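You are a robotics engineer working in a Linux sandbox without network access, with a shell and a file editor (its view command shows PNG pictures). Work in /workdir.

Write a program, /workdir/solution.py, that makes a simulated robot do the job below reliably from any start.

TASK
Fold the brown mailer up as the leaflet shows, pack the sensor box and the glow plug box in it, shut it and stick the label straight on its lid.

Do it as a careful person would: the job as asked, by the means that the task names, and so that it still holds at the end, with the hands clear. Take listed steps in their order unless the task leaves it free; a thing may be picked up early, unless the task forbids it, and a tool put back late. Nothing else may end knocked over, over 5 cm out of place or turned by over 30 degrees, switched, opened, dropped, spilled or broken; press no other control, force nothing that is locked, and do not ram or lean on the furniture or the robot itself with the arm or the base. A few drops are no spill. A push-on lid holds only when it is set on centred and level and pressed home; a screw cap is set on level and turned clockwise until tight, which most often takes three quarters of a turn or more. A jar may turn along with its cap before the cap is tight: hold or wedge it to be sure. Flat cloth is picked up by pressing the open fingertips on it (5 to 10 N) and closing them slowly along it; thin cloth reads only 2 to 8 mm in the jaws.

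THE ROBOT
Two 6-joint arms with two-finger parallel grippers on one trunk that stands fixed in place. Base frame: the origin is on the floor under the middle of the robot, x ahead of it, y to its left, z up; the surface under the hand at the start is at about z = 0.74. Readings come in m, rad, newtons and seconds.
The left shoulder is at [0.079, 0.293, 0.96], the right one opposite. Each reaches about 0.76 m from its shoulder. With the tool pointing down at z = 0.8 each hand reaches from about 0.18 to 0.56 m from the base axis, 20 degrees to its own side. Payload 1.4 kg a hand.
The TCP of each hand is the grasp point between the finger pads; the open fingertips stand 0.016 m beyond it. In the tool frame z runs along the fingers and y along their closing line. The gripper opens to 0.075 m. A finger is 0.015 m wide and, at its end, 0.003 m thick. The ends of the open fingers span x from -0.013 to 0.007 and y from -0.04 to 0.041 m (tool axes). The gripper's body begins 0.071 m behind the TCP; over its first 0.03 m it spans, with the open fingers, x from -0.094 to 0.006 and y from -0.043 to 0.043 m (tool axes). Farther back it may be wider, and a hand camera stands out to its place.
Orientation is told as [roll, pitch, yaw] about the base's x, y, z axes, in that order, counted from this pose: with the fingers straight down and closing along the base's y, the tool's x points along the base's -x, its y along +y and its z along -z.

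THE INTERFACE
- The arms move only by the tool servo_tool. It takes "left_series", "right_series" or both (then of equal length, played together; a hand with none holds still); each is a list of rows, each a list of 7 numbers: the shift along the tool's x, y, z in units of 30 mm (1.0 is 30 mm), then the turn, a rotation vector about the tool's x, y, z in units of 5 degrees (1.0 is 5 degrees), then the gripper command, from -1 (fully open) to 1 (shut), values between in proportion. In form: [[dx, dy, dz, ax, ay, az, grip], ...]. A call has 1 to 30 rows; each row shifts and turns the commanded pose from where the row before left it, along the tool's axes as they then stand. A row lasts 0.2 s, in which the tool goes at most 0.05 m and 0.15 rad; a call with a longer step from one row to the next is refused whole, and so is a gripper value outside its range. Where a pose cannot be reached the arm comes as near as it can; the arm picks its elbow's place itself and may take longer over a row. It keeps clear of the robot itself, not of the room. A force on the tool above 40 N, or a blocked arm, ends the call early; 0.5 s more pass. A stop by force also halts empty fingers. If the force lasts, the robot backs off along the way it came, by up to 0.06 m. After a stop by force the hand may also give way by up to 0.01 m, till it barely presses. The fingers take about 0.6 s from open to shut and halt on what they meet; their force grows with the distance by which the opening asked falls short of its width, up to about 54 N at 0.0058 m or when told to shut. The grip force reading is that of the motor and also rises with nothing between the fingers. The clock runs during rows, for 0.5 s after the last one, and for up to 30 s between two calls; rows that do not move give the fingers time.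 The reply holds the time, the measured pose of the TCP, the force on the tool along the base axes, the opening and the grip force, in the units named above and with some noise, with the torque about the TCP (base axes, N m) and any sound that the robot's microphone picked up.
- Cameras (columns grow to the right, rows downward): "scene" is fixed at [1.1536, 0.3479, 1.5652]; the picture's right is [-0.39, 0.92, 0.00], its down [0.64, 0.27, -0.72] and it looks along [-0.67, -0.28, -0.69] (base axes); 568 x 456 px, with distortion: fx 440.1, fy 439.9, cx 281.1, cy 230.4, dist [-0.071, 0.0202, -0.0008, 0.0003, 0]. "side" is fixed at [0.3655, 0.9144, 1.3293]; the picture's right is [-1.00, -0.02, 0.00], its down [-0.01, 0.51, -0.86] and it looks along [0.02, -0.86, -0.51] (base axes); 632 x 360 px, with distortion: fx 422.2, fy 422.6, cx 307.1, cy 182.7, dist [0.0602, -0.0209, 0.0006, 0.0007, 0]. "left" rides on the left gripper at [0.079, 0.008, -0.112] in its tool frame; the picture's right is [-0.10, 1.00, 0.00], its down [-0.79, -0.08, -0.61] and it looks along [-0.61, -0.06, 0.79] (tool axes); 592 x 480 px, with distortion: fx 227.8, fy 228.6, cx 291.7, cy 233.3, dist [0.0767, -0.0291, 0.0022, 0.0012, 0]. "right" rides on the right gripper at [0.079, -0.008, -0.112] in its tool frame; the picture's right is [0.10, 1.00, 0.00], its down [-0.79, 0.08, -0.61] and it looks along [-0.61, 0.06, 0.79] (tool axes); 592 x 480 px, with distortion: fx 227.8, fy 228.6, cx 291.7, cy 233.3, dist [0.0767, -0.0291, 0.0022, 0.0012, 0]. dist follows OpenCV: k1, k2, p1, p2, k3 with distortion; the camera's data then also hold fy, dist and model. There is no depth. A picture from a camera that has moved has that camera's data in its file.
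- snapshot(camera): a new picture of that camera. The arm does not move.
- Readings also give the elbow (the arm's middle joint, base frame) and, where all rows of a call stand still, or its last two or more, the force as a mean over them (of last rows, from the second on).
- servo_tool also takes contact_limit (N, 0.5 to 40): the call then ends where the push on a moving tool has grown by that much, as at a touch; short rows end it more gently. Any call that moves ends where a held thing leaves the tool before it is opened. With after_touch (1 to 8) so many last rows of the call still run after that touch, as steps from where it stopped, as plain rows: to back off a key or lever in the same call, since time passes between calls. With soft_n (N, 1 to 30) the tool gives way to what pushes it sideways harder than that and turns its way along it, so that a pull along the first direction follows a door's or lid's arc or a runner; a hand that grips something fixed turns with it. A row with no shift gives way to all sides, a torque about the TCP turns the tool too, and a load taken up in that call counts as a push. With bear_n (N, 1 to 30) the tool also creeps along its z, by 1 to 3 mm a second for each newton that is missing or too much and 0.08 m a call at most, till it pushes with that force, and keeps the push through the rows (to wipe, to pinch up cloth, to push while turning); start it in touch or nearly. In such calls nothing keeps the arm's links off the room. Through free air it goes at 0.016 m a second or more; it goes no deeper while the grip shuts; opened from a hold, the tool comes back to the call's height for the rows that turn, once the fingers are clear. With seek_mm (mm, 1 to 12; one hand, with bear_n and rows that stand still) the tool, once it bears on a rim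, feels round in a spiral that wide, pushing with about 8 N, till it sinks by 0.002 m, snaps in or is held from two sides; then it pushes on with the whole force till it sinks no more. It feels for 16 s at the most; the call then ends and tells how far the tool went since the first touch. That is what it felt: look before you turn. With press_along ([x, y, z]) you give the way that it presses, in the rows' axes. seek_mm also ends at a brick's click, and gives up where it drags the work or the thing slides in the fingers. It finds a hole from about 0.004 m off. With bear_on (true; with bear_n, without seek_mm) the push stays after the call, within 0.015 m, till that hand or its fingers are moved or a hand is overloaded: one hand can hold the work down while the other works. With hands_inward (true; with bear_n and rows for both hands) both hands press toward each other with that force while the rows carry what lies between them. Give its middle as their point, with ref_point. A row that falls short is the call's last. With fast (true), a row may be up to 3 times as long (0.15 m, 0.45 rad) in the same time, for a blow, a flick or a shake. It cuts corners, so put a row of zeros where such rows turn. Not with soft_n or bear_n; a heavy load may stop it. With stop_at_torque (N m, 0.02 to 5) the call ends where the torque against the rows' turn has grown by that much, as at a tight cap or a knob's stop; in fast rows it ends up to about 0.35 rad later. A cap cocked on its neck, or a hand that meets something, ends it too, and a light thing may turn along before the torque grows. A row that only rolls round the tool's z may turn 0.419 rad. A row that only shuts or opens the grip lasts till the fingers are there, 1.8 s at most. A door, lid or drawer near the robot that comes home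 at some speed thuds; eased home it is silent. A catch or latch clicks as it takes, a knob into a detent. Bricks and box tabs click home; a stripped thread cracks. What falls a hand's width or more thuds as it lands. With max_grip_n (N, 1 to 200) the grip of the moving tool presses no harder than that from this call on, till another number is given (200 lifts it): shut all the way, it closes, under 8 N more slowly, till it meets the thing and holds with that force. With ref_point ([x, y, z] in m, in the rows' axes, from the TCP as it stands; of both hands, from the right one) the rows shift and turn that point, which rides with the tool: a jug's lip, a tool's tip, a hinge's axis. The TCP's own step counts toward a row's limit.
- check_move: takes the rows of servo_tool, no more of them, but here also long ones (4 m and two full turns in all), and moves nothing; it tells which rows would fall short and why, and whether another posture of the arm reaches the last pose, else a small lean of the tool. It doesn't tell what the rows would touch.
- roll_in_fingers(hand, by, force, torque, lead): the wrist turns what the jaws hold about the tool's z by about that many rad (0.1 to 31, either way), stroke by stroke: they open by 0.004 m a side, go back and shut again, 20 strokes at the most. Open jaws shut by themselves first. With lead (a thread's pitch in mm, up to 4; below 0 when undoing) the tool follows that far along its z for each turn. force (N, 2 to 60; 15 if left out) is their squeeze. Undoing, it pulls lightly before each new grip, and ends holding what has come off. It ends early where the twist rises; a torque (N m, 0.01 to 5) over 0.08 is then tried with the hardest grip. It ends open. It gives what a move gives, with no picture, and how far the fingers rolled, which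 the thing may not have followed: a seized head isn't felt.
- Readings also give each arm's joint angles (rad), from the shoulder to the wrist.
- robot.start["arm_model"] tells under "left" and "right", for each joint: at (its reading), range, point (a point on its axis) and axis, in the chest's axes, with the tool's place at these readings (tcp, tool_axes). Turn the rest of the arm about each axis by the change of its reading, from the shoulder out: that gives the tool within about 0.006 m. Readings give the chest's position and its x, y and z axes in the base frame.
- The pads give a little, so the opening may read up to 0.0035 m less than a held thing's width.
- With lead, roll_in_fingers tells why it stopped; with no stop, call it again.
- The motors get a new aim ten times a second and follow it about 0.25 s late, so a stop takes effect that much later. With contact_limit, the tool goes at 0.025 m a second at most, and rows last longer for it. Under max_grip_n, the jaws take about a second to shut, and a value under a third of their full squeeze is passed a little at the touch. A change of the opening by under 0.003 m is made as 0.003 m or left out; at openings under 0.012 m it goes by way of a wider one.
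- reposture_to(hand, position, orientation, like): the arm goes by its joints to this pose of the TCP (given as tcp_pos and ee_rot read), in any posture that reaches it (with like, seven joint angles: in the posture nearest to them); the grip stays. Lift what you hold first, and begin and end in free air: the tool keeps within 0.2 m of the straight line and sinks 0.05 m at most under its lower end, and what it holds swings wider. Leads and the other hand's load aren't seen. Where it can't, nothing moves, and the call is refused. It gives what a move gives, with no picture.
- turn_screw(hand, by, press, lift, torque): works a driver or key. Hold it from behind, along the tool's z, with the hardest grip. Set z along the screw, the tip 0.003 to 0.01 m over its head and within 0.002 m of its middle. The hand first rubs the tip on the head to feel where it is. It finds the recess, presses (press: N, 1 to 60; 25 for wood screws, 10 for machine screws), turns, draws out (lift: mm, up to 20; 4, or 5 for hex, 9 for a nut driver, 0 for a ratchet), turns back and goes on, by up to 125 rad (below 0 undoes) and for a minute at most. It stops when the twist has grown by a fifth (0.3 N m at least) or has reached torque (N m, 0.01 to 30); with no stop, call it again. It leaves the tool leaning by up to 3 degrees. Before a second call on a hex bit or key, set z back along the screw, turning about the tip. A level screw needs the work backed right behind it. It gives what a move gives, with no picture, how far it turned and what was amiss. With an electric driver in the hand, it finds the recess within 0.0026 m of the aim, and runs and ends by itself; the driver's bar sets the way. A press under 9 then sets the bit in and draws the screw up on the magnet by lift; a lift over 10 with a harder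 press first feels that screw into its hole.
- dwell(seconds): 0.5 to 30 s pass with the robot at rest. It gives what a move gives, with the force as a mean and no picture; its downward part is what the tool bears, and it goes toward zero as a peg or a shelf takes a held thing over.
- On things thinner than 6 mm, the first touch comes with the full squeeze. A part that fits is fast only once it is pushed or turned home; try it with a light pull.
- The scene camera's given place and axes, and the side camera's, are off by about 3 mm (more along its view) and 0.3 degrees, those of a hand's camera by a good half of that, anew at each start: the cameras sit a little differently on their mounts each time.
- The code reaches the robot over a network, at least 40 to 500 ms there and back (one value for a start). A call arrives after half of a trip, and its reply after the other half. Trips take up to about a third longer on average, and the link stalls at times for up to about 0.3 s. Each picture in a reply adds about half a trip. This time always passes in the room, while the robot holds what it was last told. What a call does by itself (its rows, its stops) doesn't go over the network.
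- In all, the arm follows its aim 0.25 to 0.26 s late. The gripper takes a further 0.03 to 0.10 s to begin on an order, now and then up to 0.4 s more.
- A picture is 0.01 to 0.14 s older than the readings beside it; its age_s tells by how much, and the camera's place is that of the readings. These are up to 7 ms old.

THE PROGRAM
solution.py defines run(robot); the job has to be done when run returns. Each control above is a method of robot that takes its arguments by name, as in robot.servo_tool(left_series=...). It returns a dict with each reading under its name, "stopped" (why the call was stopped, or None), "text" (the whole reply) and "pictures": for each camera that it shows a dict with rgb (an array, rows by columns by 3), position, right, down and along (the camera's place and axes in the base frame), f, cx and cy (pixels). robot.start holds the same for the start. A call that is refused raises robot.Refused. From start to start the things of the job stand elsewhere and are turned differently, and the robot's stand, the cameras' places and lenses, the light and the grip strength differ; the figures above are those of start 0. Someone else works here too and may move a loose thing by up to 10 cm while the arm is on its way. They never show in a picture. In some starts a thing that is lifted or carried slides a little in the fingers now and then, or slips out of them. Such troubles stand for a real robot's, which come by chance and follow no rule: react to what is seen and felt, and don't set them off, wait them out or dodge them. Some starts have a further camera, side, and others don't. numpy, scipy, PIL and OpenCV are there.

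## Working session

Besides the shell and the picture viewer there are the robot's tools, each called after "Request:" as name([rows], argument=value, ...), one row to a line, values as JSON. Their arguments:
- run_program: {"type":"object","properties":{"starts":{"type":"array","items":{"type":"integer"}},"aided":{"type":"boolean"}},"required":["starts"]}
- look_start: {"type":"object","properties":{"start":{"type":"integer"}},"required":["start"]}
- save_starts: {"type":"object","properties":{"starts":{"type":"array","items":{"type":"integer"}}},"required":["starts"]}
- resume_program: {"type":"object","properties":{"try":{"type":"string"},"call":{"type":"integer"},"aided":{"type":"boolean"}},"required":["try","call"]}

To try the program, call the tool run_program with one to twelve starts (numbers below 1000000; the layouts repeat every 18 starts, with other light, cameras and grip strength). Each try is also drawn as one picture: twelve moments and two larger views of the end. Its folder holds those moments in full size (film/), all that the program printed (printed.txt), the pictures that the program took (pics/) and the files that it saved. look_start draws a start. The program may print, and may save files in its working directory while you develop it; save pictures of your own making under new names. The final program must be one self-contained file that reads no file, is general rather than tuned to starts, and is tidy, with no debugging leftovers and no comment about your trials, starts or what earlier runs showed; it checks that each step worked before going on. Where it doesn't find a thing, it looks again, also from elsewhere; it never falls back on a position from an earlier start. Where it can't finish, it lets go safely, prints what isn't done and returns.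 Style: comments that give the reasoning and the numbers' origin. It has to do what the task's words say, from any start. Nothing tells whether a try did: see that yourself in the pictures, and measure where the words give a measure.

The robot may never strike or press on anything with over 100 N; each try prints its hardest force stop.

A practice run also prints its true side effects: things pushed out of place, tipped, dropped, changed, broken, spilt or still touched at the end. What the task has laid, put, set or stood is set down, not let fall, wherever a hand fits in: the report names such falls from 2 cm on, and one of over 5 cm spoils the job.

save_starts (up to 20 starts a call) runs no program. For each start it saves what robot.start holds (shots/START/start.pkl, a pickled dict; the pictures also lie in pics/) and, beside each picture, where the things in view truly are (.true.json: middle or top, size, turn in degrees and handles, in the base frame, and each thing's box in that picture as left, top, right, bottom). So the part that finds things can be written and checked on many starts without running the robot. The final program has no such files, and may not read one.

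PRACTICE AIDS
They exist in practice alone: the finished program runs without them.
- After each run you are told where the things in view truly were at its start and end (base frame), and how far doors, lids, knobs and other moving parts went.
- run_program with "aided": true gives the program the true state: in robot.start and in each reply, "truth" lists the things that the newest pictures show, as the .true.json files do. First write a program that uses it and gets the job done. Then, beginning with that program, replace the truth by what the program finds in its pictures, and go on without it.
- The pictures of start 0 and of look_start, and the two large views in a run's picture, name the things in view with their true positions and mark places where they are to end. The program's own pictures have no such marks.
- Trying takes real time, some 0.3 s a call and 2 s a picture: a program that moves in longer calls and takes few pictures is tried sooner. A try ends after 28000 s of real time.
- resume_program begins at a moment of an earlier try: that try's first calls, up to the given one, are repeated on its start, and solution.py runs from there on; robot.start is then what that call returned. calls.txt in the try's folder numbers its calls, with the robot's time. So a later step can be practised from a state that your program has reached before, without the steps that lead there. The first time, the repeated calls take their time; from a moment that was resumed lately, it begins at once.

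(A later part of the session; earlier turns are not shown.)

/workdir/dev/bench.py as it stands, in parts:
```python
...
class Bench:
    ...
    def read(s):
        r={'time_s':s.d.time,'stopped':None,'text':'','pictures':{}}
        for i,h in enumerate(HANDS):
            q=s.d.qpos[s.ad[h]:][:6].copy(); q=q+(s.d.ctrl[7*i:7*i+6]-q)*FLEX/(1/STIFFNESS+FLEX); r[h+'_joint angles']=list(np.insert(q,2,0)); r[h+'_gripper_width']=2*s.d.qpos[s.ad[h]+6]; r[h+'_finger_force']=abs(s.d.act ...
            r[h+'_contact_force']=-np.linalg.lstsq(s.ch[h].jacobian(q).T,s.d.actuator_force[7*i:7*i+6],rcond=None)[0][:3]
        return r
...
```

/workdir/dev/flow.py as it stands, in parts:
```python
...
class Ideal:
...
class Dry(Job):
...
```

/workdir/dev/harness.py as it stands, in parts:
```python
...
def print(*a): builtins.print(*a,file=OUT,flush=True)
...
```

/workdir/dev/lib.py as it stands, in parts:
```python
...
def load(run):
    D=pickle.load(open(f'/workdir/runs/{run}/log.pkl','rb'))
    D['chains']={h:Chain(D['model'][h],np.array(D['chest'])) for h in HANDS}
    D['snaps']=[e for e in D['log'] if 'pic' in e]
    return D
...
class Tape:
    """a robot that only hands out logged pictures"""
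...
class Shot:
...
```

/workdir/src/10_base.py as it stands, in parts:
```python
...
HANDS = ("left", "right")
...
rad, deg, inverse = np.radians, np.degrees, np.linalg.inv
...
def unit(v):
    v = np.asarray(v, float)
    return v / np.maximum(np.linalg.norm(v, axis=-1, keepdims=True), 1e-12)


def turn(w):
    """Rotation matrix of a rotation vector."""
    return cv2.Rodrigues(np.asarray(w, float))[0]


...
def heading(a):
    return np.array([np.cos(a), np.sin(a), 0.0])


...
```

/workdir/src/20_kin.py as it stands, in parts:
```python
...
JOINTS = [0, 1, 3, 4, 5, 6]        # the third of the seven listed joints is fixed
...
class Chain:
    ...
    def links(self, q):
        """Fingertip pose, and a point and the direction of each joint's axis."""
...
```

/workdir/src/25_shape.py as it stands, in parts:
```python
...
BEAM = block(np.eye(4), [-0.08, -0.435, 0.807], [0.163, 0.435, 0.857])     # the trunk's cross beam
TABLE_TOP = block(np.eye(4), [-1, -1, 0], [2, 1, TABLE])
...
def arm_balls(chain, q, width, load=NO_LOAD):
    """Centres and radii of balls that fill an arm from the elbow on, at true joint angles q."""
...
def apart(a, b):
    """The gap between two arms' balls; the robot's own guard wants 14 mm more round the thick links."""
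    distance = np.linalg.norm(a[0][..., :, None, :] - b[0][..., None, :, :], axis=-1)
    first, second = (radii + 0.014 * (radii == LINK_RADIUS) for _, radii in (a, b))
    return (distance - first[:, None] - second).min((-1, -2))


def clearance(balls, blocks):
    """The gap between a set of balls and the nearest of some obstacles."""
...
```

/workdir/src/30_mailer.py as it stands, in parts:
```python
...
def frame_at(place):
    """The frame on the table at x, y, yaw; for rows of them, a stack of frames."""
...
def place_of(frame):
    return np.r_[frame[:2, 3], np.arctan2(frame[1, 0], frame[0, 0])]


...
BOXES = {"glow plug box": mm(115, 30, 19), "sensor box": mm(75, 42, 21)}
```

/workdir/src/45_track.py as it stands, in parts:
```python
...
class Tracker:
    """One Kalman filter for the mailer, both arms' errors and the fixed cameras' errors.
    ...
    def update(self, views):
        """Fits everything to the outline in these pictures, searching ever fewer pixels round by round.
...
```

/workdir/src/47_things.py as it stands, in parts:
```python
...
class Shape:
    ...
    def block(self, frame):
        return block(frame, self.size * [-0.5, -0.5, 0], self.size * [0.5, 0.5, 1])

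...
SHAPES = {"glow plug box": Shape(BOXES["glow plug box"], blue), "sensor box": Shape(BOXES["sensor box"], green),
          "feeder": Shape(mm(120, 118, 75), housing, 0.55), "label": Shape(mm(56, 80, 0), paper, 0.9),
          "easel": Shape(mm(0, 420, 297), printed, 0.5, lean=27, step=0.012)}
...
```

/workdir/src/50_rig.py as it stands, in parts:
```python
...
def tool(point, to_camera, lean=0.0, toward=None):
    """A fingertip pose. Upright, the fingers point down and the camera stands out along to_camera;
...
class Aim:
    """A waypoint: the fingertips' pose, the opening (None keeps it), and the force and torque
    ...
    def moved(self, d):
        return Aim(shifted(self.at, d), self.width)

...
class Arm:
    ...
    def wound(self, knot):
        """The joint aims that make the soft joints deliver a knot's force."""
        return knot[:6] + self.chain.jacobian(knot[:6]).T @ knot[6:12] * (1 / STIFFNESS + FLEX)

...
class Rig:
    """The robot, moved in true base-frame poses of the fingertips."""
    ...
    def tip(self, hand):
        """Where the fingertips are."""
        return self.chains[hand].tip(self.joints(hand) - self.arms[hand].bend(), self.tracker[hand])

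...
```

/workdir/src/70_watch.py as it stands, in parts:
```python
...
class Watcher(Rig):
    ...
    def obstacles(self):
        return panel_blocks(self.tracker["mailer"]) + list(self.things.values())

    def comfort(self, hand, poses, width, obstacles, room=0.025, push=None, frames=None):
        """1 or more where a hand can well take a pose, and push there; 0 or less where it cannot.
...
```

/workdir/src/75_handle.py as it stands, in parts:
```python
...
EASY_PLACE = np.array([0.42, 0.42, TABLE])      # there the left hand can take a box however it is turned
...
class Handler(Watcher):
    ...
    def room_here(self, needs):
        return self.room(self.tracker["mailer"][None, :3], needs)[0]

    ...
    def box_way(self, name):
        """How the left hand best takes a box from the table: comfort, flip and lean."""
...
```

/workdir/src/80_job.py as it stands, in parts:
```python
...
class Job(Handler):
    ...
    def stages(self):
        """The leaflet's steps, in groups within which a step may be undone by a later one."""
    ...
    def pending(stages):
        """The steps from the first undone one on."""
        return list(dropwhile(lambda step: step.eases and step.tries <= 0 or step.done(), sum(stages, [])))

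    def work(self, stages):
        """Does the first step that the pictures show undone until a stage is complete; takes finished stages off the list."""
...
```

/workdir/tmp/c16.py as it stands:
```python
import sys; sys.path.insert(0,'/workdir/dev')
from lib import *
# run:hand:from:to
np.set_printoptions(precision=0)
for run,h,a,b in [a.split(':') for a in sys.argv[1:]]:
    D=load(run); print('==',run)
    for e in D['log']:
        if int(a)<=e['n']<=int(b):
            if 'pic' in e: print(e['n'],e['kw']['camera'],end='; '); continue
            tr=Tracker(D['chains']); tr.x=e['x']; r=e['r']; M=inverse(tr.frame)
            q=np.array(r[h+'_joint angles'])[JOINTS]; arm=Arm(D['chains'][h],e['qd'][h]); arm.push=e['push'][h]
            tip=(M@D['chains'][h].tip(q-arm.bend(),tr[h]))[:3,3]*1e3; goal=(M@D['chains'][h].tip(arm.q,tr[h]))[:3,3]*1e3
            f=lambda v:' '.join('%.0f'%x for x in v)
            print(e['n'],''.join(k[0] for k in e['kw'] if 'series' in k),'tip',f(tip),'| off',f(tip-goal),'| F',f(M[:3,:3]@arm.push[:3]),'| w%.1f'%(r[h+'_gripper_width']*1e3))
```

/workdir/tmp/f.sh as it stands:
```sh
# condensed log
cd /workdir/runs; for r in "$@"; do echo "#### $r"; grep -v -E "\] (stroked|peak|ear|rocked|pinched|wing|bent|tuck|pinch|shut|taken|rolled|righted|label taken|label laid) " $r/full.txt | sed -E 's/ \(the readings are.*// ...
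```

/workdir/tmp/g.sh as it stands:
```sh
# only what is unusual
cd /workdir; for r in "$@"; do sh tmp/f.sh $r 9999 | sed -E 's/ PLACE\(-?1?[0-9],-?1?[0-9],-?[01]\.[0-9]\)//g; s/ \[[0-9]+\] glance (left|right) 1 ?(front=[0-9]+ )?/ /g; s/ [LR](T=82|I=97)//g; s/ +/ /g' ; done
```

```bash
cd /workdir && cat > tmp/c41.py <<'EOF'
import sys; sys.path.insert(0,'/workdir/dev')
from lib import *
for st in list(range(18))+[106,114]:
    T=Shot(st).T
    print(st,*['%s (%.0f,%.0f,%.0f) r%.0f'%(n[:4],*np.array(T[n]['centre'][:2])*1e3,T[n]['yaw'],np.hypot(T[n]['centre'][0]-.079,T[n]['centre'][1]-.293)*1e3) for n in BOXES if n in T])
D=load('070_start114'); g=Job(Tape(D)); ck=D['ckpt']['36']; g.__dict__.update(ck['extra']); g.tracker.x=ck['x']; name='sensor box'
print(g.box_way(name))
self=g
frame, half = inverse(self.things[name][0]), BOXES[name] / 2
others = [thing for thing in self.obstacles() if thing is not self.things[name]]
home, wanted = self.chains["left"].point[0] - frame[:3, 3], EASY_PLACE - frame[:3, 3]
for side in rad([0,90,180,270]):
  way = frame[:3, :3] @ heading(side); print('way',way)
  for camera in rad([0,90,180,270]):
    o=[]
    for lean in (0,25,40,55):
        length, spare = np.clip(way @ wanted / 2, 0.05, 0.12), 0.012 + 0.011 * np.tan(rad(lean))
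        point = frame[:3, 3] - (np.abs(heading(side)) @ half + spare) * way + 0.01 * Z
        first = Aim(tool(point, turn(Z * camera) @ way, lean, home), 0.02 * abs(np.cos(camera)))
        aims = [first.moved(0.035 * Z), first, first.moved((spare + length) * way)]
        o.append(self.comfort("left", np.array([aim.at for aim in aims]), first.width, others + [TABLE_TOP], 0.006))
    if way[0]<-0.5: print(deg(camera),*o)
EOF
OMP_NUM_THREADS=1 python3 tmp/c41.py; cat dev/flow.py | cut -c1-260; cat dev/x10.py | cut -c1-220
```

```text
0 glow (366,363,-57) r295 sens (585,277,66) r506
1 glow (525,424,44) r465 sens (391,435,142) r343
2 glow (503,130,-135) r454 sens (385,259,-134) r308
3 glow (398,463,75) r361 sens (507,553,140) r501
4 glow (443,277,-174) r364 sens (340,430,-40) r295
5 glow (455,292,173) r376 sens (430,476,-87) r396
6 glow (434,455,-153) r390 sens (696,415,102) r629
7 glow (270,425,-67) r232 sens (447,450,-117) r400
8 glow (364,383,-37) r299 sens (403,232,-88) r330
9 glow (433,286,165) r354 sens (363,410,86) r307
10 glow (355,123,-44) r324 sens (282,240,53) r210
11 glow (451,336,-86) r374 sens (400,471,146) r367
12 glow (577,424,-36) r515 sens (490,314,-175) r412
13 glow (389,290,-3) r310 sens (599,341,41) r522
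14 glow (516,301,-65) r437 sens (359,337,-100) r283
15 glow (314,385,-64) r252 sens (577,220,-171) r503
16 glow (420,286,-31) r341 sens (559,310,61) r480
17 glow (489,203,177) r420 sens (282,327,-10) r206
106 glow (420,286,-31) r341 sens (559,310,61) r480
114 glow (434,455,-153) r390 sens (696,415,102) r629
(np.float64(-2.857142857142857), 1, 0)
way [-0.2   0.98  0.  ]
way [-0.98 -0.2   0.  ]
0.0 [-2.86 -2.86 -2.86] [-2.86 -2.86  1.12] [-2.86 -2.86  1.26] [0.24 0.23 0.68]
90.0 [-2.86 -2.86 -2.86] [-2.86 -2.86  1.58] [-2.86 -2.86  1.5 ] [0.95 0.88 0.59]
180.0 [-2.86 -2.86 -3.03] [-2.86 -2.86 -3.03] [-3.04 -3.04 -3.03] [-3.04 -4.84 -4.84]
270.0 [-2.86 -2.86 -2.86] [-2.86 -2.86  1.6 ] [-2.86 -2.86  1.49] [0.94 0.87 1.34]
way [ 0.2  -0.98  0.  ]
way [0.98 0.2  0.  ]
"""Whole flow with an ideal robot and ideal outcomes: tests reach, room and routes only."""
import sys; sys.path.insert(0,'/workdir/dev')
from reach import *
EASEL=pickle.load(open('/workdir/tmp/easel.pkl','rb')) if os.path.exists('/workdir/tmp/easel.pkl') else {}
class Ideal:
    Refused=RuntimeError
    def __init__(s,st): s.start=pickle.load(open(f'/workdir/shots/{st}/start.pkl','rb')); s.n=0; s.t=0; s.hit={}
    def servo_tool(s,**k):
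        g=s.g; r={'stopped':None,'heard':'click'*int(abs(g.arms['left'].push[2]+16)*abs(g.arms['right'].push[2]+16)<1e-6)}; s.n+=1; s.t+=k.get('seconds',0)+0.75+0.2*max([len(v) for n,v in k.items() if 'series' in n]+[0])
        for h,a in g.arms.items():
            r[h+'_joint angles']=list(np.insert(a.q+a.bend(),2,0)); r[h+'_gripper_width']=max(a.width,g.boxw if h=='left' else 0); r[h+'_finger_force']=0
            for n in('feeder','easel'):
                c=clearance(g.balls(h),[g.things[n]])
                if c<0.008 and 'label' not in g.now: b=g.balls(h); k=n,h,''.join(w[0] for w in g.now.split()),'>'.join(f.name for f in traceback.extract_stack()[4:-2]),int(np.argmin(clearance((b[0][:,None],b[1][:,None]),[g.things[n]])))-len(b[1]); s.hit[k]=min
        return r
    dwell=servo_tool
class Dry(Job):
    boxw=0; now=''; verbose=False
    def look(s): pass
    def withdraw(s):
        e=sys.exc_info()[1]; s.out+=' TROUBLE['+s.now+' '+'>'.join(f.name for f in traceback.extract_tb(e.__traceback__)[2:])+']'; super().withdraw()
    def glance(s,h): pass
    def push_tuck(s,lid,tuck,*j,limit): s.drive("right", s.placed([tuck_aim(lid, tuck, *j)]), limit=limit, tries=1); s.tracker.expect('tuck',tuck,1); return lid
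    def find_label(s): pass
    def find_box(s,n): pass
    def review(s):
        for n in BOXES:
            if n not in s.things and n not in s.packed: T=s.goal('left'); s.box(n,[*T[:2,3],0]); s.boxw=0
    def press_label(s):
        super().press_label(); s.label=np.zeros(3); s.out+=' NOPEER-label'*(not s.peer("right", apply(s.tracker.frame, LABEL_SEAT[:3, 3]), range(90, 271, 30), (60, 78), 0.22))
    def box(s,n,p): s.things[n]=block(frame_at(p),BOXES[n]*[-.5,-.5,0],BOXES[n]*[.5,.5,1])
    def take(s,n): s.boxw=BOXES[n][1]; return super().take(n)
    def nudge(s,n): y=place_of(inverse(s.things[n][0]))[2]; super().nudge(n); s.box(n,[*s.goal('left')[:2,3]-[0.035,0],y]); s.out+=' draw%s'%(s.goal('left')[:2,3]*1000).round()
    def trace(s,l,*a):
        if l.startswith('=='): s.now=l[3:]
        if l.startswith('to '): s.out+=' |'+''.join(w[0] for w in s.now.split() if w!='the')+l[2:].replace('. ',' ').replace('.]','').replace('[','').replace('  ',' ').replace('room ','r').replace('r1.00','')
        if l.startswith('taken') and l[-2:]!=' 0': s.out+=' '+l
    def play(s,paths,**k):
        if len(s.arms['left'].load) and 'left' in paths and len(paths['left'])>4: s.out+=' z%.0f'%(1000*(s.chains['left'].tip(np.array(paths['left'])[:,:6])[:,2,3].max()-0.747))
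        return super().play(paths,**k)
    def noisy(s,ok,k,c,a):
        if ok: g=s.mailer_gap(np.linspace(a,a+c,10)).min(); s.out+=' GAP%.0f'%(g*1000)*int(g<0.008); s.tracker.x[:3]+=s.rng.normal(size=3)*[k,k,k*8]
        else: s.out+=' no'
        return ok
    def drag(s,c,detour=1): a=s.tracker.x[:3].copy(); return s.noisy(super().drag(c,detour),0.005,c,a)
    def carry(s,c): a=s.tracker.x[:3].copy(); return s.noisy(super().carry(c),0.003,c,a)
    def attempt(s,step,later):
        s.kick-=1
        if s.kick==-1:
            for _ in range(50):
                p=s.tracker.x[:3]+s.rng.uniform(-1,1,3)*[0.08,0.08,0.4]
                if s.mailer_gap(p[None])[0]>0.01 and p[0]>0.3: s.tracker.x[:3]=p; s.out+=' KICK'; break
        super().attempt(step,later); w=step.what; E=lambda **k:[s.tracker.expect(n.replace('_',' '),a,1) for n,a in k.items()]; side=w.split()[2]
        if 'lifting' in w: E(**{w[12:-12]:17})
        if 'packing' in w: s.packed[w[12:]]=[0,0,0]; s.boxw=0; s.out+=' NOPEER-box'*(not s.peer('left',s.tracker.frame[:3,3],range(90,271,30),(78,88),.3))
        if 'making' in w: s.packed['glow plug box']=[0,-0.03,0]
        if 'laying' in w: s.out+=' '+str(s.label_way())
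for st in map(int,sys.argv[1:]):
    seed=st; st%=1000; r=Ideal(st); g=r.g=Dry(r); T=truth_of(st); P=lambda t:[*t['centre'][:2],rad(t['yaw'])]; g.tracker.x[:3]=P(T['brown mailer']); g.out=''; g.rng=np.random.default_rng(seed); g.kick=g.rng.integers(22) if seed>999 else -1; t0=time.time()
    for n in BOXES: g.box(n,P(T[n]))
    g.off_table=[block(pose(TABLE * Z), [-1, 0.528, -0.01], [1, 2, 0.025])]
    g.things['feeder']=feeder_of(st); g.things['easel']=EASEL.get(st) or block(frame_at([{8:0.62,9:0.66,11:0.68}.get(st,max(0.7,g.tracker.x[0]+0.3)),0,0])@pose(R=turn(Y*rad(36))),[0,-.21,0],[.01,.21,.33])
    try: g.work(g.stages())
    except Exception as e: e=e.__context__ or e; g.out+=' FAIL '+g.now+': '+repr(e)+' '+' '.join(f'{f.name}:{f.lineno}' for f in traceback.extract_tb(e.__traceback__)[2:])
    print(seed,'%d calls %.0fs cpu %.0f'%(r.n,r.t,time.time()-t0),r.hit or '',' '.join(g.out.replace('.5 ',' ').replace(']','').split()))
def experiment(g):
    stages=g.stages()
    try:
        if RESUME:
            while not g.pending(stages[:1]): del stages[0]
        else: g.survey(); say('cal',*g.fits,text(g.tracker['mailer']),g.wrong(),'easel',place_of(inverse(g.things['easel'][0]))*[1e3,1e3,57.3]); g.fits=[]
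        if STAGES: del stages[STAGES:]
        g.work(stages)
    except Failed as e: shout('FAILED',e,[s.what for s in g.pending(stages)][:1])
    g.withdraw(); g.park_both(); shout('finished',SPY.n,SPY.last['time_s'])
```

```bash
cd /workdir && cat > tmp/c41.py <<'EOF'
import sys; sys.path.insert(0,'/workdir/dev')
from lib import *
D=load('070_start114'); g=Job(Tape(D)); ck=D['ckpt']['36']; g.__dict__.update(ck['extra']); g.tracker.x=ck['x']; name='sensor box'
self=g; g.things[name]=SHAPES[name].block(frame_at([.667,.515,rad(101)]))
frame, half = inverse(self.things[name][0]), BOXES[name] / 2
others = [thing for thing in self.obstacles() if thing is not self.things[name]]
home, wanted = self.chains["left"].point[0] - frame[:3, 3], EASY_PLACE - frame[:3, 3]
print(deg(g.chains['left'].range).T)
for side in rad([0,90,180,270]):
  way = frame[:3, :3] @ heading(side); length=np.clip(way @ wanted / 2, 0.05, 0.12); print('way',way,0.5 + clearance((frame[None, :3, 3] + length * way, half[0]), others) / 0.1, way@unit(wanted))
  for camera in rad([0,90,180,270]):
    o=[]
    for lean in (40,55,65):
        length, spare = np.clip(way @ wanted / 2, 0.05, 0.12), 0.012 + 0.011 * np.tan(rad(lean))
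        point = frame[:3, 3] - (np.abs(heading(side)) @ half + spare) * way + 0.01 * Z
        first = Aim(tool(point, turn(Z * camera) @ way, lean, home), 0.02 * abs(np.cos(camera)))
        aims = [first.moved(0.035 * Z), first, first.moved((spare + length) * way)]
        o.append(self.comfort("left", np.array([aim.at for aim in aims]), first.width, others + [TABLE_TOP], 0.006))
    if way[0]<0.5: print(deg(camera),*o)
EOF
OMP_NUM_THREADS=1 python3 tmp/c41.py; grep -n "HAUNTS" -A6 src/47_things.py | head -20 | cut -c1-200
```

```text
[[-148.  -88.    2.  -88.    2. -118.]
 [ 173.  118.  175.   88.  178.  118.]]
way [-0.19  0.98  0.  ] 1.9874718301554541 -0.17429288507988275
0.0 [1.29 0.5  0.5 ] [1.36 0.07 0.07] [ 1.3  -1.09 -1.09]
90.0 [0.44 0.51 0.3 ] [1.66 0.83 0.13] [ 2.12 -3.66 -3.66]
180.0 [1.28 0.44 0.44] [ 1.74 -0.01 -0.01] [ 1.73 -0.27 -0.28]
270.0 [-2.91 -2.91 -2.59] [-2.89 -4.95 -4.95] [-2.86 -7.81 -7.81]
way [-0.98 -0.19  0.  ] 0.7018246214042354 0.9846938560844841
0.0 [-2.86 -2.86  1.13] [ 0.51  0.5  -2.34] [ 1.05 -3.66 -3.66]
90.0 [-0.34 -0.28  1.46] [ 1.05  1.   -0.01] [ 1.33  0.74 -2.43]
180.0 [-2.67 -2.67 -2.55] [-2.68 -4.95 -4.95] [-2.68 -7.81 -7.81]
270.0 [0.17 0.18 1.13] [ 1.14  1.11 -0.13] [ 1.11 -1.09 -2.54]
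way [ 0.19 -0.98  0.  ] 1.9458478129897672 0.17429288507988283
0.0 [0.66 0.44 0.44] [ 1.6  -0.01 -0.01] [ 1.9  -0.28 -0.28]
90.0 [-2.39 -2.39 -2.7 ] [-2.42 -4.95 -4.95] [-2.45 -7.81 -7.81]
180.0 [0.92 0.5  0.5 ] [0.91 0.07 0.07] [ 0.9  -1.09 -1.09]
270.0 [-0.26 -0.11  0.41] [1.35 0.83 0.8 ] [ 1.82 -3.66 -3.66]
way [0.98 0.19 0.  ] 2.397795662285589 -0.9846938560844841
127:HAUNTS = {name: grid_of(np.arange(0.22, 0.78, 0.016), np.arange(-0.2, 0.68, 0.016), rad(np.arange(0, 180, 20))) for name in BOXES}
128:HAUNTS["feeder"] = grid_of(np.arange(0.24, 0.7, 0.02), np.arange(-0.64, -0.05, 0.02), rad(np.arange(0, 90, 15)))
129:HAUNTS["easel"] = grid_of(np.arange(0.55, 0.9, 0.02), np.arange(-0.4, 0.41, 0.025), rad(np.arange(-30, 31, 6)))
130:HAUNTS["mailer"] = grid_of(np.arange(0.2, 0.65, 0.04), np.arange(-0.26, 0.36, 0.04), rad(np.arange(-180, 180, 20)))
```

```bash
cd /workdir && cat > tmp/c42.py <<'EOF'
import sys; sys.path.insert(0,'/workdir/dev')
run,key=sys.argv[1:3]; sys.argv=sys.argv[:1]
from flow import *
D=load(run); ck=D['ckpt'][key]; r=Ideal(int(run[9:])); g=r.g=Dry(r); g.__dict__.update(ck['extra']); g.tracker.x=ck['x']; g.tracker.locked=ck['locked']; g.out=''; g.rng=np.random.default_rng(0); g.kick=-5
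for h in HANDS: g.arms[h].__dict__.update(ck['arms'][h])
g.reading=ck['reading']
old=Rig.check_room
def cr(self,paths):
    balls = {hand: self.balls(hand, paths[hand][:, :6], paths[hand][:, 12].max()) if hand in paths else self.balls(hand) for hand in HANDS}
    given = [arm_balls(self.chains[hand], np.array([self.arms[hand].wound(knot) for knot in path]), path[:, 12].max()) for hand, path in paths.items()]
    try: old(self,paths)
    except Blocked: print('apart',apart(*balls.values()).min(),'beam',[round(clearance(b, [BEAM]).min(),4) for b in [*balls.values(), *given]],[(self.chains[h].tip(p[[0,-1],:6])[:,:3,3]*1000).round() for h,p in paths.items()],paths['left'][-1,6:9],[f'{f.name}:{f.lineno}' for f in traceback.extract_stack()[-5:-1]]); raise
Rig.check_room=cr
st=g.stages()
print(deg(g.tracker['left'][:9]),g.tracker['left'][9:12]*1e3)
while not [s for s in g.pending(st[:1]) if 'moving' not in s.what and not s.done()]: del st[0]
st=[[s for s in x if 'moving' not in s.what] for x in st]
step=g.pending(st)[0]; print(step.what,g.tracker['mailer'][:3],[round(g.room_here([n]),2) for n in step.needs])
try: g.work(st[:1])
except Failed as e: print(e)
print(g.out)
EOF
OMP_NUM_THREADS=1 python3 tmp/c42.py 070_start114 282 2>&1 | cut -c1-600 | head -20
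```

```text
Traceback (most recent call last):
  File "/workdir/tmp/c42.py", line 4, in <module>
    D=load(run); ck=D['ckpt'][key]; r=Ideal(int(run[9:])); g=r.g=Dry(r); g.__dict__.update(ck['extra']); g.tracker.x=ck['x']; g.tracker.locked=ck['locked']; g.out=''; g.rng=np.random.default_rng(0); g.kick=-5
  File "/workdir/dev/lib.py", line 18, in load
    D=pickle.load(open(f'/workdir/runs/{run}/log.pkl','rb'))
                  ~~~~^^^^^^^^^^^^^^^^^^^^^^^^^^^^^^^^^^^^^
FileNotFoundError: [Errno 2] No such file or directory: '/workdir/runs/<function run at 0x7f4eba3f82c0>/log.pkl'
```

```bash
cd /workdir && sed -i 's/^run,key=/RUN,key=/; s/load(run)/load(RUN)/; s/run\[9:\]/RUN[9:]/' tmp/c42.py && OMP_NUM_THREADS=1 python3 tmp/c42.py 070_start114 282 2>&1 | cut -c1-600 | head -12
```

```text
[-0.25  0.97  0.2   1.91  0.86 -0.02 -0.3  -1.61  0.  ] [11.83  1.16 -2.64]
raising the front wall [ 0.39  0.08 -0.53] [np.float64(0.23), np.float64(0.23), np.float64(0.23), np.float64(0.23), np.float64(0.23), np.float64(0.23)]
 |rfw 450 60 -45 r1.30
```

```bash
cd /workdir && sed -i 's/^try: g.work(st\[:1\])/g.awkward=[]; print([round(float(g.room_here([n])),2) for n in step.needs])\ntry: g.attempt(step,[s.needs for s in g.pending(st)[1:] if s.needs])/' tmp/c42.py && OMP_NUM_THREADS=1 python3 tmp/c42.py 070_start114 282 2>&1 | cut -c1-600 | head -12; sed -n 270,280p runs/070_start114/calls.txt | cut -c1-150
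```

```text
[-0.25  0.97  0.2   1.91  0.86 -0.02 -0.3  -1.61  0.  ] [11.83  1.16 -2.64]
raising the front wall [ 0.39  0.08 -0.53] [np.float64(0.23), np.float64(0.23), np.float64(0.23), np.float64(0.23), np.float64(0.23), np.float64(0.23)]
[1.3, 1.3, 1.3, 1.3, 1.3, 1.3]

270 423.4 s snapshot
271 423.8 s snapshot
272 429.0 s servo_tool
273 430.1 s servo_tool
274 430.3 s snapshot
275 432.4 s servo_tool
276 432.7 s snapshot
277 436.4 s servo_tool
278 439.8 s servo_tool
279 440.0 s snapshot
280 440.4 s snapshot
```

```bash
cd /workdir && python3 - <<'EOF'
s=open('tmp/c42.py').read()
s=s.replace("RUN,key=sys.argv[1:3]","RUN,key,call=sys.argv[1:4]").replace("g.reading=ck['reading']","g.reading=ck['reading']; e=next(e for e in D['log'] if e['n']==int(call)); g.tracker.x=e['x'].copy(); print(deg(e['x'][3:8]))")
open('tmp/c42.py','w').write(s)
EOF
for c in 272 283 294; do OMP_NUM_THREADS=1 python3 tmp/c42.py 070_start114 282 $c 2>&1 | cut -c1-600 | head -12; done; OMP_NUM_THREADS=1 python3 tmp/c16.py 070_start114:left:272:278 070_start114:right:272:278
```

```text
[14.26 72.7  -1.29 19.86  0.5 ]
[-0.27  0.98  0.1   1.97  0.87 -0.02 -0.3  -1.62  0.  ] [11.44  1.08 -2.75]
raising the front wall [ 0.39  0.08 -0.53] [np.float64(0.24), np.float64(0.24), np.float64(0.24), np.float64(0.24), np.float64(0.24), np.float64(0.24)]
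[1.3, 1.3, 1.3, 1.3, 1.3, 1.3]

[13.89 70.56  3.03 11.9   2.83]
[-0.25  0.97  0.2   1.91  0.86 -0.02 -0.3  -1.61  0.  ] [11.83  1.16 -2.64]
raising the front wall [ 0.39  0.08 -0.53] [np.float64(0.23), np.float64(0.23), np.float64(0.23), np.float64(0.23), np.float64(0.23), np.float64(0.23)]
[1.3, 1.3, 1.3, 1.3, 1.3, 1.3]

[14.12 70.47  3.39  9.65  2.56]
[-0.23  0.91  0.33  1.84  0.86 -0.02 -0.3  -1.58  0.  ] [12.23  1.23 -2.58]
raising the front wall [ 0.39  0.08 -0.53] [np.float64(0.23), np.float64(0.23), np.float64(0.23), np.float64(0.23), np.float64(0.23), np.float64(0.23)]
[1.3, 1.3, 1.3, 1.3, 1.3, 1.3]

== 070_start114
272 l tip -55 4 45 | off 0 4 3 | F 0 0 0 | w4.1
273 l tip -54 -1 44 | off 1 -1 1 | F 0 0 0 | w4.1
274 left; 275 r tip -55 -1 44 | off 1 -1 1 | F 0 0 0 | w4.1
276 right; 277 l tip -206 162 211 | off 0 -3 1 | F 0 0 0 | w4.1
278 r tip -206 162 211 | off 0 -3 1 | F 0 0 0 | w4.1
== 070_start114
272 l tip 193 3 58 | off 3 2 1 | F 0 0 0 | w3.7
273 l tip 193 3 58 | off 3 2 1 | F 0 0 0 | w3.7
274 left; 275 r tip 127 -0 40 | off 2 -0 -3 | F 0 0 0 | w3.7
276 right; 277 l tip 128 -1 40 | off 3 0 -2 | F 0 0 0 | w3.7
278 r tip 128 -404 212 | off 1 1 2 | F 0 0 0 | w3.7
```

```bash
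cd /workdir && python3 - <<'EOF'
s=open('tmp/c42.py').read()
s=s.replace("print(deg(e['x'][3:8]))","print({k:place_of(inverse(v[0]))*[1e3,1e3,57.3] for k,v in g.things.items()},g.awkward)").replace("print(deg(g.tracker['left'][:9]),g.tracker['left'][9:12]*1e3)\n","").replace(",[round(g.room_here([n]),2) for n in step.needs])",")")
open('tmp/c42.py','w').write(s)
EOF
for c in "256 272" "282 283" "293 294" "313 314"; do OMP_NUM_THREADS=1 python3 tmp/c42.py 070_start114 $c 2>&1 | cut -c1-600 | head -12; done; diff -r src bak/src070 && echo same; cat tmp/c42.py | tail -5 | cut -c1-200
```

```text
{'easel': array([882.62,  69.34,  -0.22]), 'feeder': array([ 425.03, -301.85,  -53.95]), 'glow plug box': array([436.6 , 460.6 ,  27.14]), 'sensor box': array([777.4, 417.4, -32. ])} []
raising the front wall [ 0.39  0.08 -0.53]
[1.3, 1.3, 1.3, 1.3, 1.3, 1.3]

{'easel': array([882.62,  69.34,  -0.22]), 'feeder': array([ 425.03, -301.85,  -53.95]), 'glow plug box': array([436.6 , 460.6 ,  27.14]), 'sensor box': array([777.4, 417.4, -32. ])} [array([ 0.39,  0.08, -0.53])]
raising the front wall [ 0.39  0.08 -0.53]
[1.3, 1.3, 1.3, 1.3, 1.3, 1.3]

{'easel': array([882.62,  69.34,  -0.22]), 'feeder': array([ 425.03, -301.85,  -53.95]), 'glow plug box': array([436.6 , 460.6 ,  27.14]), 'sensor box': array([777.4, 417.4, -32. ])} [array([ 0.39,  0.08, -0.53]), array([ 0.4 ,  0.08, -0.53])]
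raising the front wall [ 0.39  0.08 -0.53]
[1.3, 1.3, 1.3, 1.3, 1.3, 1.3]

{'easel': array([882.62,  69.34,  -0.22]), 'feeder': array([ 425.03, -301.85,  -53.95]), 'glow plug box': array([436.6 , 460.6 ,  27.14]), 'sensor box': array([777.4, 417.4, -32. ])} [array([ 0.39,  0.08, -0.53]), array([ 0.4 ,  0.08, -0.53]), array([ 0.39,  0.08, -0.53]), array([ 0.39,  0.08, -0.53])]
raising the front wall [ 0.39  0.08 -0.53]
[1.3, 1.3, 1.3, 1.3, 1.3, 1.3]

same
step=g.pending(st)[0]; print(step.what,g.tracker['mailer'][:3])
g.awkward=[]; print([round(float(g.room_here([n])),2) for n in step.needs])
try: g.attempt(step,[s.needs for s in g.pending(st)[1:] if s.needs])
except Failed as e: print(e)
print(g.out)
```

```bash
cd /workdir && sed -i 's/^g.awkward=\[\]; print/print/' tmp/c42.py && for c in "282 283" "313 314"; do OMP_NUM_THREADS=1 python3 tmp/c42.py 070_start114 $c 2>&1 | cut -c1-600 | tail -n +3 | head -12; done
```

```text
[0.23, 0.23, 0.23, 0.23, 0.23, 0.23]
apart 0.05964919232021881 beam [np.float64(0.0313), np.float64(0.2115), np.float64(-0.0009), np.float64(0.204)] [array([[341.,  97., 775.],
       [341.,  96., 746.]]), array([[500.,  11., 770.],
       [499.,  11., 740.]])] [  0.   0. -11.] ['drag:241', 'move_both:197', 'play:40', 'play:169']
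the arm would touch the robot
 |rfw 487.5 100 ] -65 r0.86
[0.23, 0.23, 0.23, 0.23, 0.23, 0.23]
apart 0.07805106906981711 beam [np.float64(0.0326), np.float64(0.2016), np.float64(0.0), np.float64(0.1956)] [array([[341.,  97., 775.],
       [341.,  96., 746.]]), array([[560., -22., 768.],
       [560., -22., 738.]])] [  0.   0. -11.] ['drag:241', 'move_both:197', 'play:40', 'play:169']
the arm would touch the robot
 |rfw 475 100 -60 r1.13
```

```bash
cd /workdir && sh tmp/g.sh 070_start111 2>/dev/null | cut -c1-700 | tail -n +16;  sh tmp/g.sh 070_start122 2>/dev/null | cut -c1-500 | head -14; for s in 103 106 107 108 109 113 115 116 122; do echo "$s: $(grep -E '^[a-z].*: ' runs/070_start$s/full.txt | tr '\n' ';') $(grep -c '==' runs/070_start$s/full.txt)"; done
```

```text
 == rolling right wall to [412.5 200. ] -105 room 0.77 [480] look 0.93 (411,201,-105) RI=12 [520] !! heard: click, click [528] look 0.93 RBE=85 RO=91 RT=91 RI=95 [532] look 0.93 RBE=90 
 == packing glow plug box to [387.5 180. ] -35 [554] look 0.98 (398,192,-70) to [375. 180.] -35 [570] look 0.98 (373,180,-35) lid=-0 [574] glow (318,508,89) err (2,1,-2) [582] !! (left hand): held thing left tool; commanded pose is now measured one packing glow plug box: box has slipped out of hand [587] look 0.93 [587] glow (297,467,47) err (3,2,0)
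 == packing glow plug box [591] glow (297,467,48) err (3,2,1) packing glow plug box: left hand finds no free way [613] look 0.98 tuck=7 RW=1 !tuck=7(15) [613] glow (297,468,48) err (3,3,-0)
 == packing glow plug box to [412.5 140. ] -20 [633] look 0.97 (410,141,-20) tuck=13 LW=3 [637] glow (298,466,47) err (4,1,-1) packing glow plug box: left hand finds no free way [659] look 0.98 LW=-0 [659] glow (294,463,47) err (1,2,-0)
 == packing glow plug box to [362.5 100. ] -30 [679] look 0.97 (361,100,-30) LW=3 [683] glow (295,463,47) err (2,2,0) packing glow plug box: left hand finds no free way [705] look 0.99 [705] glow (293,462,48) err (3,3,1)
 == packing glow plug box to [362.5 40. ] -45 [725] look 0.98 (363,39,-45) [729] glow (292,462,47) err (2,3,-0) [740] !! left hand out of reach, approached as far as arm can: row 2 (row 2: arm would meet robot's body; short by 0.026 m and 0.0 rad) [743] !! left hand out of reach, approached as far as arm can: row 3 (row 3: arm would meet robot's body; short by 0.006 m and 0.0 rad) [759] look 0.98 [759] glow in (-11,6,1) err (3,1,1)
 == making room for second box [772] look 0.98 [772] glow in (-13,-28,-0) err (1,2,0)
 == packing sensor box [776] sens (512,553,140) err (5,0,0) [785] !! left hand out of reach, approached as far as arm can: row 19 (row 19: arm would meet robot's body; short by 0.01 m and 0.017 rad) [787] !! left hand out of reach, approached as far as arm can: row 2 (row 2: arm would meet robot's body; short by 0.013 m and 0.017 rad) packing sensor box: left arm is held up [799] look 0.95 LW=-2 [799] sens (509,559,140) err (4,3,-1)
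 == packing sensor box [803] sens (508,559,140) err (3,3,-1) [812] !! left hand out of reach, approached as far as arm can: row 19 (row 19: arm would meet robot's body; short by 0.012 m and 0.035 rad) [814] !! left hand out of reach, approached as far as arm can: row 2 (row 2: arm would meet robot's body; short by 0.014 m and 0.017 rad) packing sensor box: left arm is held up [826] look 0.95 [826] sens (504,561,141) err (3,3,-0)
 == packing sensor box [831] sens (505,559,141) err (4,1,-0) [836] !! left hand out of reach, approached as far as arm can: row 19 (row 19: arm would meet robot's body; short by 0.009 m and 0.017 rad) [838] !! left hand out of reach, approached as far as arm can: row 2 (row 2: arm would meet robot's body; short by 0.013 m and 0.017 rad) packing sensor box: left arm is held up [850] look 0.95 [850] sens (502,565,140) err (1,5,-1)
 == packing sensor box [854] sens (503,564,141) err (2,4,-0) [862] !! left hand out of reach, approached as far as arm can: row 19 (row 19: arm would meet robot's body; short by 0.012 m and 0.035 rad) [864] !! left hand out of reach, approached as far as arm can: row 2 (row 2: arm would meet robot's body; short by 0.012 m and 0.017 rad) packing sensor box: left arm is held up [876] look 0.95 [876] sens (504,566,142) err (3,2,1)
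 == packing sensor box [880] sens (504,567,141) err (3,3,-0) [887] !! (left hand): held thing left tool; commanded pose is now measured one [889] !! left hand out of reach, approached as far as arm can: row 11 (row 11: arm would meet robot's body; short by 0.02 m and 0.0 rad) packing sensor box: box has slipped out of hand [894] look 0.99 LW=1 [894] sens (493,423,135) err (5,3,-0)
 == packing sensor box [899] sens (489,422,134) err (1,2,-1) [923] look 0.98 [923] sens in (-10,23,1) err (2,2,1)
 == bending tuck to [387.5 140. ] -85 room 0.94 [943] look 0.97 (384,142,-85) [968] look 0.94 lid=-6 tuck=49 
 == folding right wing [989] look 0.95 lid=-2 tuck=37 RW=94 
 == folding left wing [1022] look 0.95 lid=5 tuck=35 LW=97 
 == bending tuck to [450. 180.] -100 room 0.74 [1043] look 0.95 (448,179,-100) tuck=38 [1069] look 0.96 tuck=51 LW=91 RW=97 
 == shutting lid to [387.5 60. ] -105 [1092] look 0.97 (385,57,-105) [1162] !! (right hand): held thing left tool; commanded pose is now measured one [1171] look 0.98 (388,52,-105) lid=87 tuck=89 LW=89 RW=90 !LW=89(96) [1175] look 0.98 [1176] PEER right [382.4 32.6 809. ] True [1180] look 0.99 label on lid None
 == laying label straight on lid to [387.5 20. ] -80 [1193] look 0.99 (390,13,-70) [1198] label (382,-266,-93) err (2,2,-1) [1239] look 0.96 lid=88 LW=90 RW=90 [1240] PEER right [397.1 -5.5 809. ] True [1244] look 0.97 label on lid [21.6 1.2 0.7] finished 1246 1485.0 == ckpt end call 1246
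#### 9999

#### 070_start122
 table 0.180 0.665 [32] label (425,-222,-111) err (-2,-3,-1) [32] glow (515,299,116) err (-1,-3,1) [32] sens (357,333,79) err (-2,-4,-1) [32] cal (276,75,-88) easel [744.2 219.8 0. ]
 == moving glow plug box out of way [36] glow (515,297,115) err (-1,-5,0) [53] look 0.98 (276,75,-88) [53] glow (319,509,90) err (-1,1,0)
 == moving sensor box out of way [57] sens (360,336,79) err (1,-1,-1) [74] look 0.98 [74] sens (395,497,61) err (0,1,1)
 == lifting front flap's edge to [387.5 80. ] -30 [85] look 0.99 (339,107,-59) to [387.5 80. ] -30 [96] look 0.98 (391,76,-30) [110] look 0.95 front=13 
 == lifting tuck flap's edge [123] look 0.99 (392,68,-29) tuck=15 
 == raising back wall [176] look 0.94 (380,61,-28) back=82 tuck=18 LBE=-12 RBE=-12 
 == raising front wall to [375. 140.] -25 [187] look 0.95 (380,110,-25) to [400. 120.] -40 room 1.00 [198] look 0.95 (402,124,-40) back=78 LFE=4 [221] !! right hand out of reach, approached as far as arm can: row 1 (row 1: arm would meet other arm; short by 0.011 m and 0.017 rad) [222] !! right hand out of reach, approached as far as arm can: row 1 (row 1: arm would meet other arm; short by 0.016 m and 0.035 rad) [223] !! right hand out of reach, approached as far as arm can: row 1 (row 1: arm w
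 == raising front wall [270] look 0.96 (416,136,-30) front=80 
 == lifting right inner flap's edge to [450. 120.] -80 room 1.00 [292] look 0.96 (448,118,-80) RFE=-4 [307] look 0.97 (445,138,-80) RFE=-1 RI=12 
 == lifting left inner flap's edge [323] look 0.90 (447,137,-79) LI=16 
 == folding left front ear [353] look 0.91 (445,138,-79) LFE=86 
 == folding left back ear to [437.5 100. ] -70 [378] look 0.98 (436,100,-70) front=80 RFE=-5 [413] look 0.93 LBE=84 
 == rolling left wall [458] !! heard: click, click [466] look 0.96 (435,101,-69) LFE=86 LO=91 LT=89 [470] look 0.97 lid=-3 LFE=90 LBE=90 
103:  23
106:  23
107:  23
108:  24
109:  24
113:  22
115:  23
116:  23
122: raising the front wall: the right arm is held up; 24
```

```bash
cd /workdir && OMP_NUM_THREADS=1 python3 tmp/c16.py 070_start122:right:208:226 070_start122:left:221:222 | cut -c1-120; python3 - <<'EOF'
import sys; sys.path.insert(0,'/workdir/dev')
from lib import *
D=load('070_start111'); L={e['n']:e for e in D['log']}; ch=D['chains']['left']
for n in [580,581,582,583,598,599,600,601,602,738,739,740,741,742,743,744,784,785,786,787,788,886,887,888,889,890]:
    e=L[n]
    if 'pic' in e: continue
    tr=Tracker(D['chains']); tr.x=e['x']; q=np.array(e['r']['left_joint angles'])[JOINTS]
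    b=arm_balls(ch,q,0.04); c=clearance((b[0][:,None],b[1][:,None]),[BEAM]); k=np.argmin(b[0][:,0]-b[1])
    print(n,len(e['kw'].get('left_series',[])),(ch.tip(q,tr['left'])[:3,3]*1e3).round(),deg(q).round(),'beam %.0f ball %d'%(c.min()*1e3,np.argmin(c)-len(c)),'hindmost',k-len(c),(b[0][k]*1e3).round(),'w%.0f'%(e['r']['left_gripper_width']*1e3))
EOF
grep -h "side eff\|fell\|drop" runs/070_start111/printed.txt | head
```

```text
== 070_start122
208 r tip 30 -133 2 | off 0 1 -0 | F 0 0 0 | w0.0
209 r tip 30 -123 3 | off 0 1 -1 | F 0 -1 1 | w0.0
210 r tip 32 -113 5 | off 1 1 0 | F 1 -2 2 | w0.0
211 r tip 30 -113 10 | off 0 -2 -3 | F 1 -3 2 | w0.0
212 r tip 31 -111 19 | off 1 -3 -3 | F 1 -3 3 | w0.0
213 r tip 30 -110 20 | off 0 -9 -9 | F 0 -2 3 | w0.0
214 r tip 29 -103 29 | off -1 -9 -7 | F -1 0 2 | w0.0
215 r tip 28 -92 35 | off -2 -5 -4 | F -1 4 1 | w0.0
216 r tip 27 -85 32 | off -3 -6 -9 | F -2 5 -0 | w0.0
217 r tip 26 -75 30 | off -4 -9 -11 | F -1 5 2 | w0.0
218 r tip 25 -71 19 | off -5 -13 -21 | F -1 5 -1 | w0.0
219 r tip 26 -67 15 | off -4 -18 -26 | F -1 5 1 | w0.0
220 r tip 30 -56 15 | off 0 -15 -26 | F -1 9 2 | w0.0
221 r tip 32 -51 14 | off 2 -20 -22 | F -1 11 3 | w0.0
222 r tip 32 -48 19 | off 2 -26 -15 | F 0 0 0 | w0.0
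223 r tip 33 -48 18 | off 3 -35 -5 | F 0 0 0 | w0.0
224 r tip 33 -48 18 | off 0 0 0 | F 0 0 0 | w0.0
225 r tip 33 -48 16 | off 0 -0 -2 | F 0 0 0 | w11.2
226 r tip 41 -63 114 | off 2 37 66 | F 0 0 0 | w12.0
== 070_start122
221 r tip 2 30 4 | off 1 9 1 | F 0 0 -25 | w9.8
222 r tip 2 30 4 | off 1 9 1 | F 0 0 -25 | w9.8
580 1 [316. 507. 746.] [-44.  36. 111.  34.  93.  47.] beam 127 ball -27 hindmost -13 [ 186.  422. 1173.] w29
581 2 [320. 509. 766.] [-44.  33. 109.  37.  93.  47.] beam 130 ball -27 hindmost -13 [ 179.  415. 1180.] w29
582 22 [289. 454. 768.] [-32.  23. 125.  29.  94.   2.] beam 47 ball -14 hindmost -13 [ 166.  367. 1202.] w0
583 1 [289. 454. 768.] [-32.  23. 125.  29.  94.   2.] beam 47 ball -14 hindmost -13 [ 166.  367. 1202.] w0
598 1 [295. 466. 746.] [-37.  32. 119.  30.  92.  13.] beam 61 ball -14 hindmost -13 [ 187.  395. 1185.] w29
599 2 [298. 467. 767.] [-37.  28. 118.  34.  92.  14.] beam 71 ball -14 hindmost -13 [ 176.  386. 1193.] w29
600 18 [267. 423. 770.] [-18.  12. 143.  19.  97. -51.] beam 37 ball -14 hindmost -13 [ 129.  323. 1218.] w29
601 0 [267. 423. 770.] [-18.  12. 143.  19.  97. -51.] beam 37 ball -14 hindmost -13 [ 129.  323. 1218.] w29
602 18 [297. 467. 766.] [-36.  29. 118.  34.  92.  13.] beam 71 ball -14 hindmost -13 [ 178.  387. 1192.] w29
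738 18 [300. 296. 769.] [ 13.  15. 138.  23.  98. -30.] beam 55 ball -14 hindmost -13 [ 147.  280. 1214.] w29
739 9 [230. 224. 861.] [ 35.  -6. 134.  50.  99.  -7.] beam 46 ball -50 hindmost -13 [  56.  303. 1222.] w29
740 8 [207. 234. 877.] [ 37. -14. 137.  55.  99.  -6.] beam 31 ball -51 hindmost -13 [  26.  325. 1216.] w29
741 1 [206. 235. 876.] [ 37. -14. 137.  55.  99.  -6.] beam 30 ball -51 hindmost -13 [  26.  325. 1216.] w29
742 6 [240. 160. 863.] [ 45.   5. 123.  52.  99.   3.] beam 56 ball -50 hindmost -13 [  90.  270. 1223.] w29
743 15 [176. 206. 888.] [ 49. -15. 135.  60.  99.   7.] beam 29 ball -51 hindmost -13 [  29.  335. 1215.] w29
744 1 [176. 206. 888.] [ 49. -15. 135.  60.  99.   7.] beam 29 ball -51 hindmost -13 [  29.  335. 1215.] w29
784 2 [510. 554. 766.] [-35.  59.  62.  50.  63. -70.] beam 224 ball -13 hindmost -13 [ 263.  440. 1095.] w42
785 21 [240. 230. 919.] [ 35. -43. 146.  45. 101. -13.] beam 82 ball -51 hindmost -13 [ -70.  392. 1154.] w42
786 1 [240. 229. 919.] [ 35. -43. 146.  45. 101. -13.] beam 82 ball -51 hindmost -13 [ -70.  392. 1154.] w42
787 6 [240. 229. 919.] [ 35. -43. 146.  45. 101. -13.] beam 81 ball -51 hindmost -13 [ -70.  393. 1153.] w42
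788 1 [240. 230. 918.] [ 35. -43. 146.  45. 101. -13.] beam 81 ball -51 hindmost -13 [ -70.  393. 1153.] w42
886 2 [503. 567. 766.] [-36.  60.  60.  52.  63. -71.] beam 219 ball -13 hindmost -13 [ 261.  448. 1090.] w41
887 21 [457. 341. 925.] [ -6.  16.  96.  50.  79. -46.] beam 229 ball -14 hindmost -13 [ 152.  310. 1214.] w31
888 1 [457. 340. 925.] [ -6.  16.  96.  50.  79. -46.] beam 229 ball -14 hindmost -13 [ 152.  310. 1214.] w19
889 13 [232. 227. 942.] [ 39. -45. 142.  51. 103. -10.] beam 95 ball -51 hindmost -13 [ -71.  404. 1146.] w0
890 1 [232. 227. 942.] [ 39. -45. 142.  51. 103. -10.] beam 95 ball -51 hindmost -13 [ -70.  404. 1146.] w0
```

```bash
cd /workdir && OMP_NUM_THREADS=1 python3 - <<'EOF'
import sys; sys.path.insert(0,'/workdir/dev')
from lib import *
D=load('070_start111'); L={e['n']:e for e in D['log']}; ch=D['chains']['left']
print(ch.point[:2]*1e3)
for n in [740,743,785,812,889]:
    e=L[n]; q=np.array(e['r']['left_joint angles'])[JOINTS]
    b=arm_balls(ch,q,0.04); T,P,A=ch.links(q)
    for nm,seg in (('foot',np.linspace(P[0],P[0]+0.06*Z,8)),('shoulder',P[1:2]),('upper',np.linspace(P[1],P[2],12)[:7])):
        d=np.linalg.norm(b[0][:-13,None]-seg,axis=-1).min(1)-b[1][:-13]; k=np.argmin(d); print(n,nm,'%.0f'%(d.min()*1e3),k-len(b[1]),(b[0][k]*1e3).round(),end=' | ')
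    print()
EOF
grep -l "robot's body" runs/0[4-7]*/full.txt; grep -n "BEAM" src/*.py | cut -c1-60
```

```text
[[ 60.  300.1 918.8]
 [ 79.9 302.5 959.7]]
740 foot 60 -14 [ 128.  274. 1011.] | 740 shoulder 55 -14 [ 128.  274. 1011.] | 740 upper 45 -14 [ 128.  274. 1011.] | 
743 foot 60 -14 [  97.  246. 1023.] | 743 shoulder 59 -14 [  97.  246. 1023.] | 743 upper 41 -14 [  97.  246. 1023.] | 
785 foot 42 -14 [119. 305. 994.] | 785 shoulder 38 -14 [119. 305. 994.] | 785 upper 38 -14 [119. 305. 994.] | 
812 foot 43 -14 [120. 300. 993.] | 812 shoulder 38 -14 [120. 300. 993.] | 812 upper 38 -14 [120. 300. 993.] | 
889 foot 41 -14 [ 109.  303. 1013.] | 889 shoulder 46 -14 [ 109.  303. 1013.] | 889 upper 41 -14 [ 109.  303. 1013.] | 
runs/070_start111/full.txt
src/25_shape.py:29:BEAM = block(np.eye(4), [-0.08, -0.435, 0
src/40_vision.py:51:        for back, low, high in [BEAM, *b
src/50_rig.py:162:        if apart(*balls.values()).min() < 
src/50_rig.py:247:            to_robot = np.minimum(clearanc
src/70_watch.py:70:                  clearance(balls, [BEAM]
src/70_watch.py:77:            scores.append(clearance(arm_b
```

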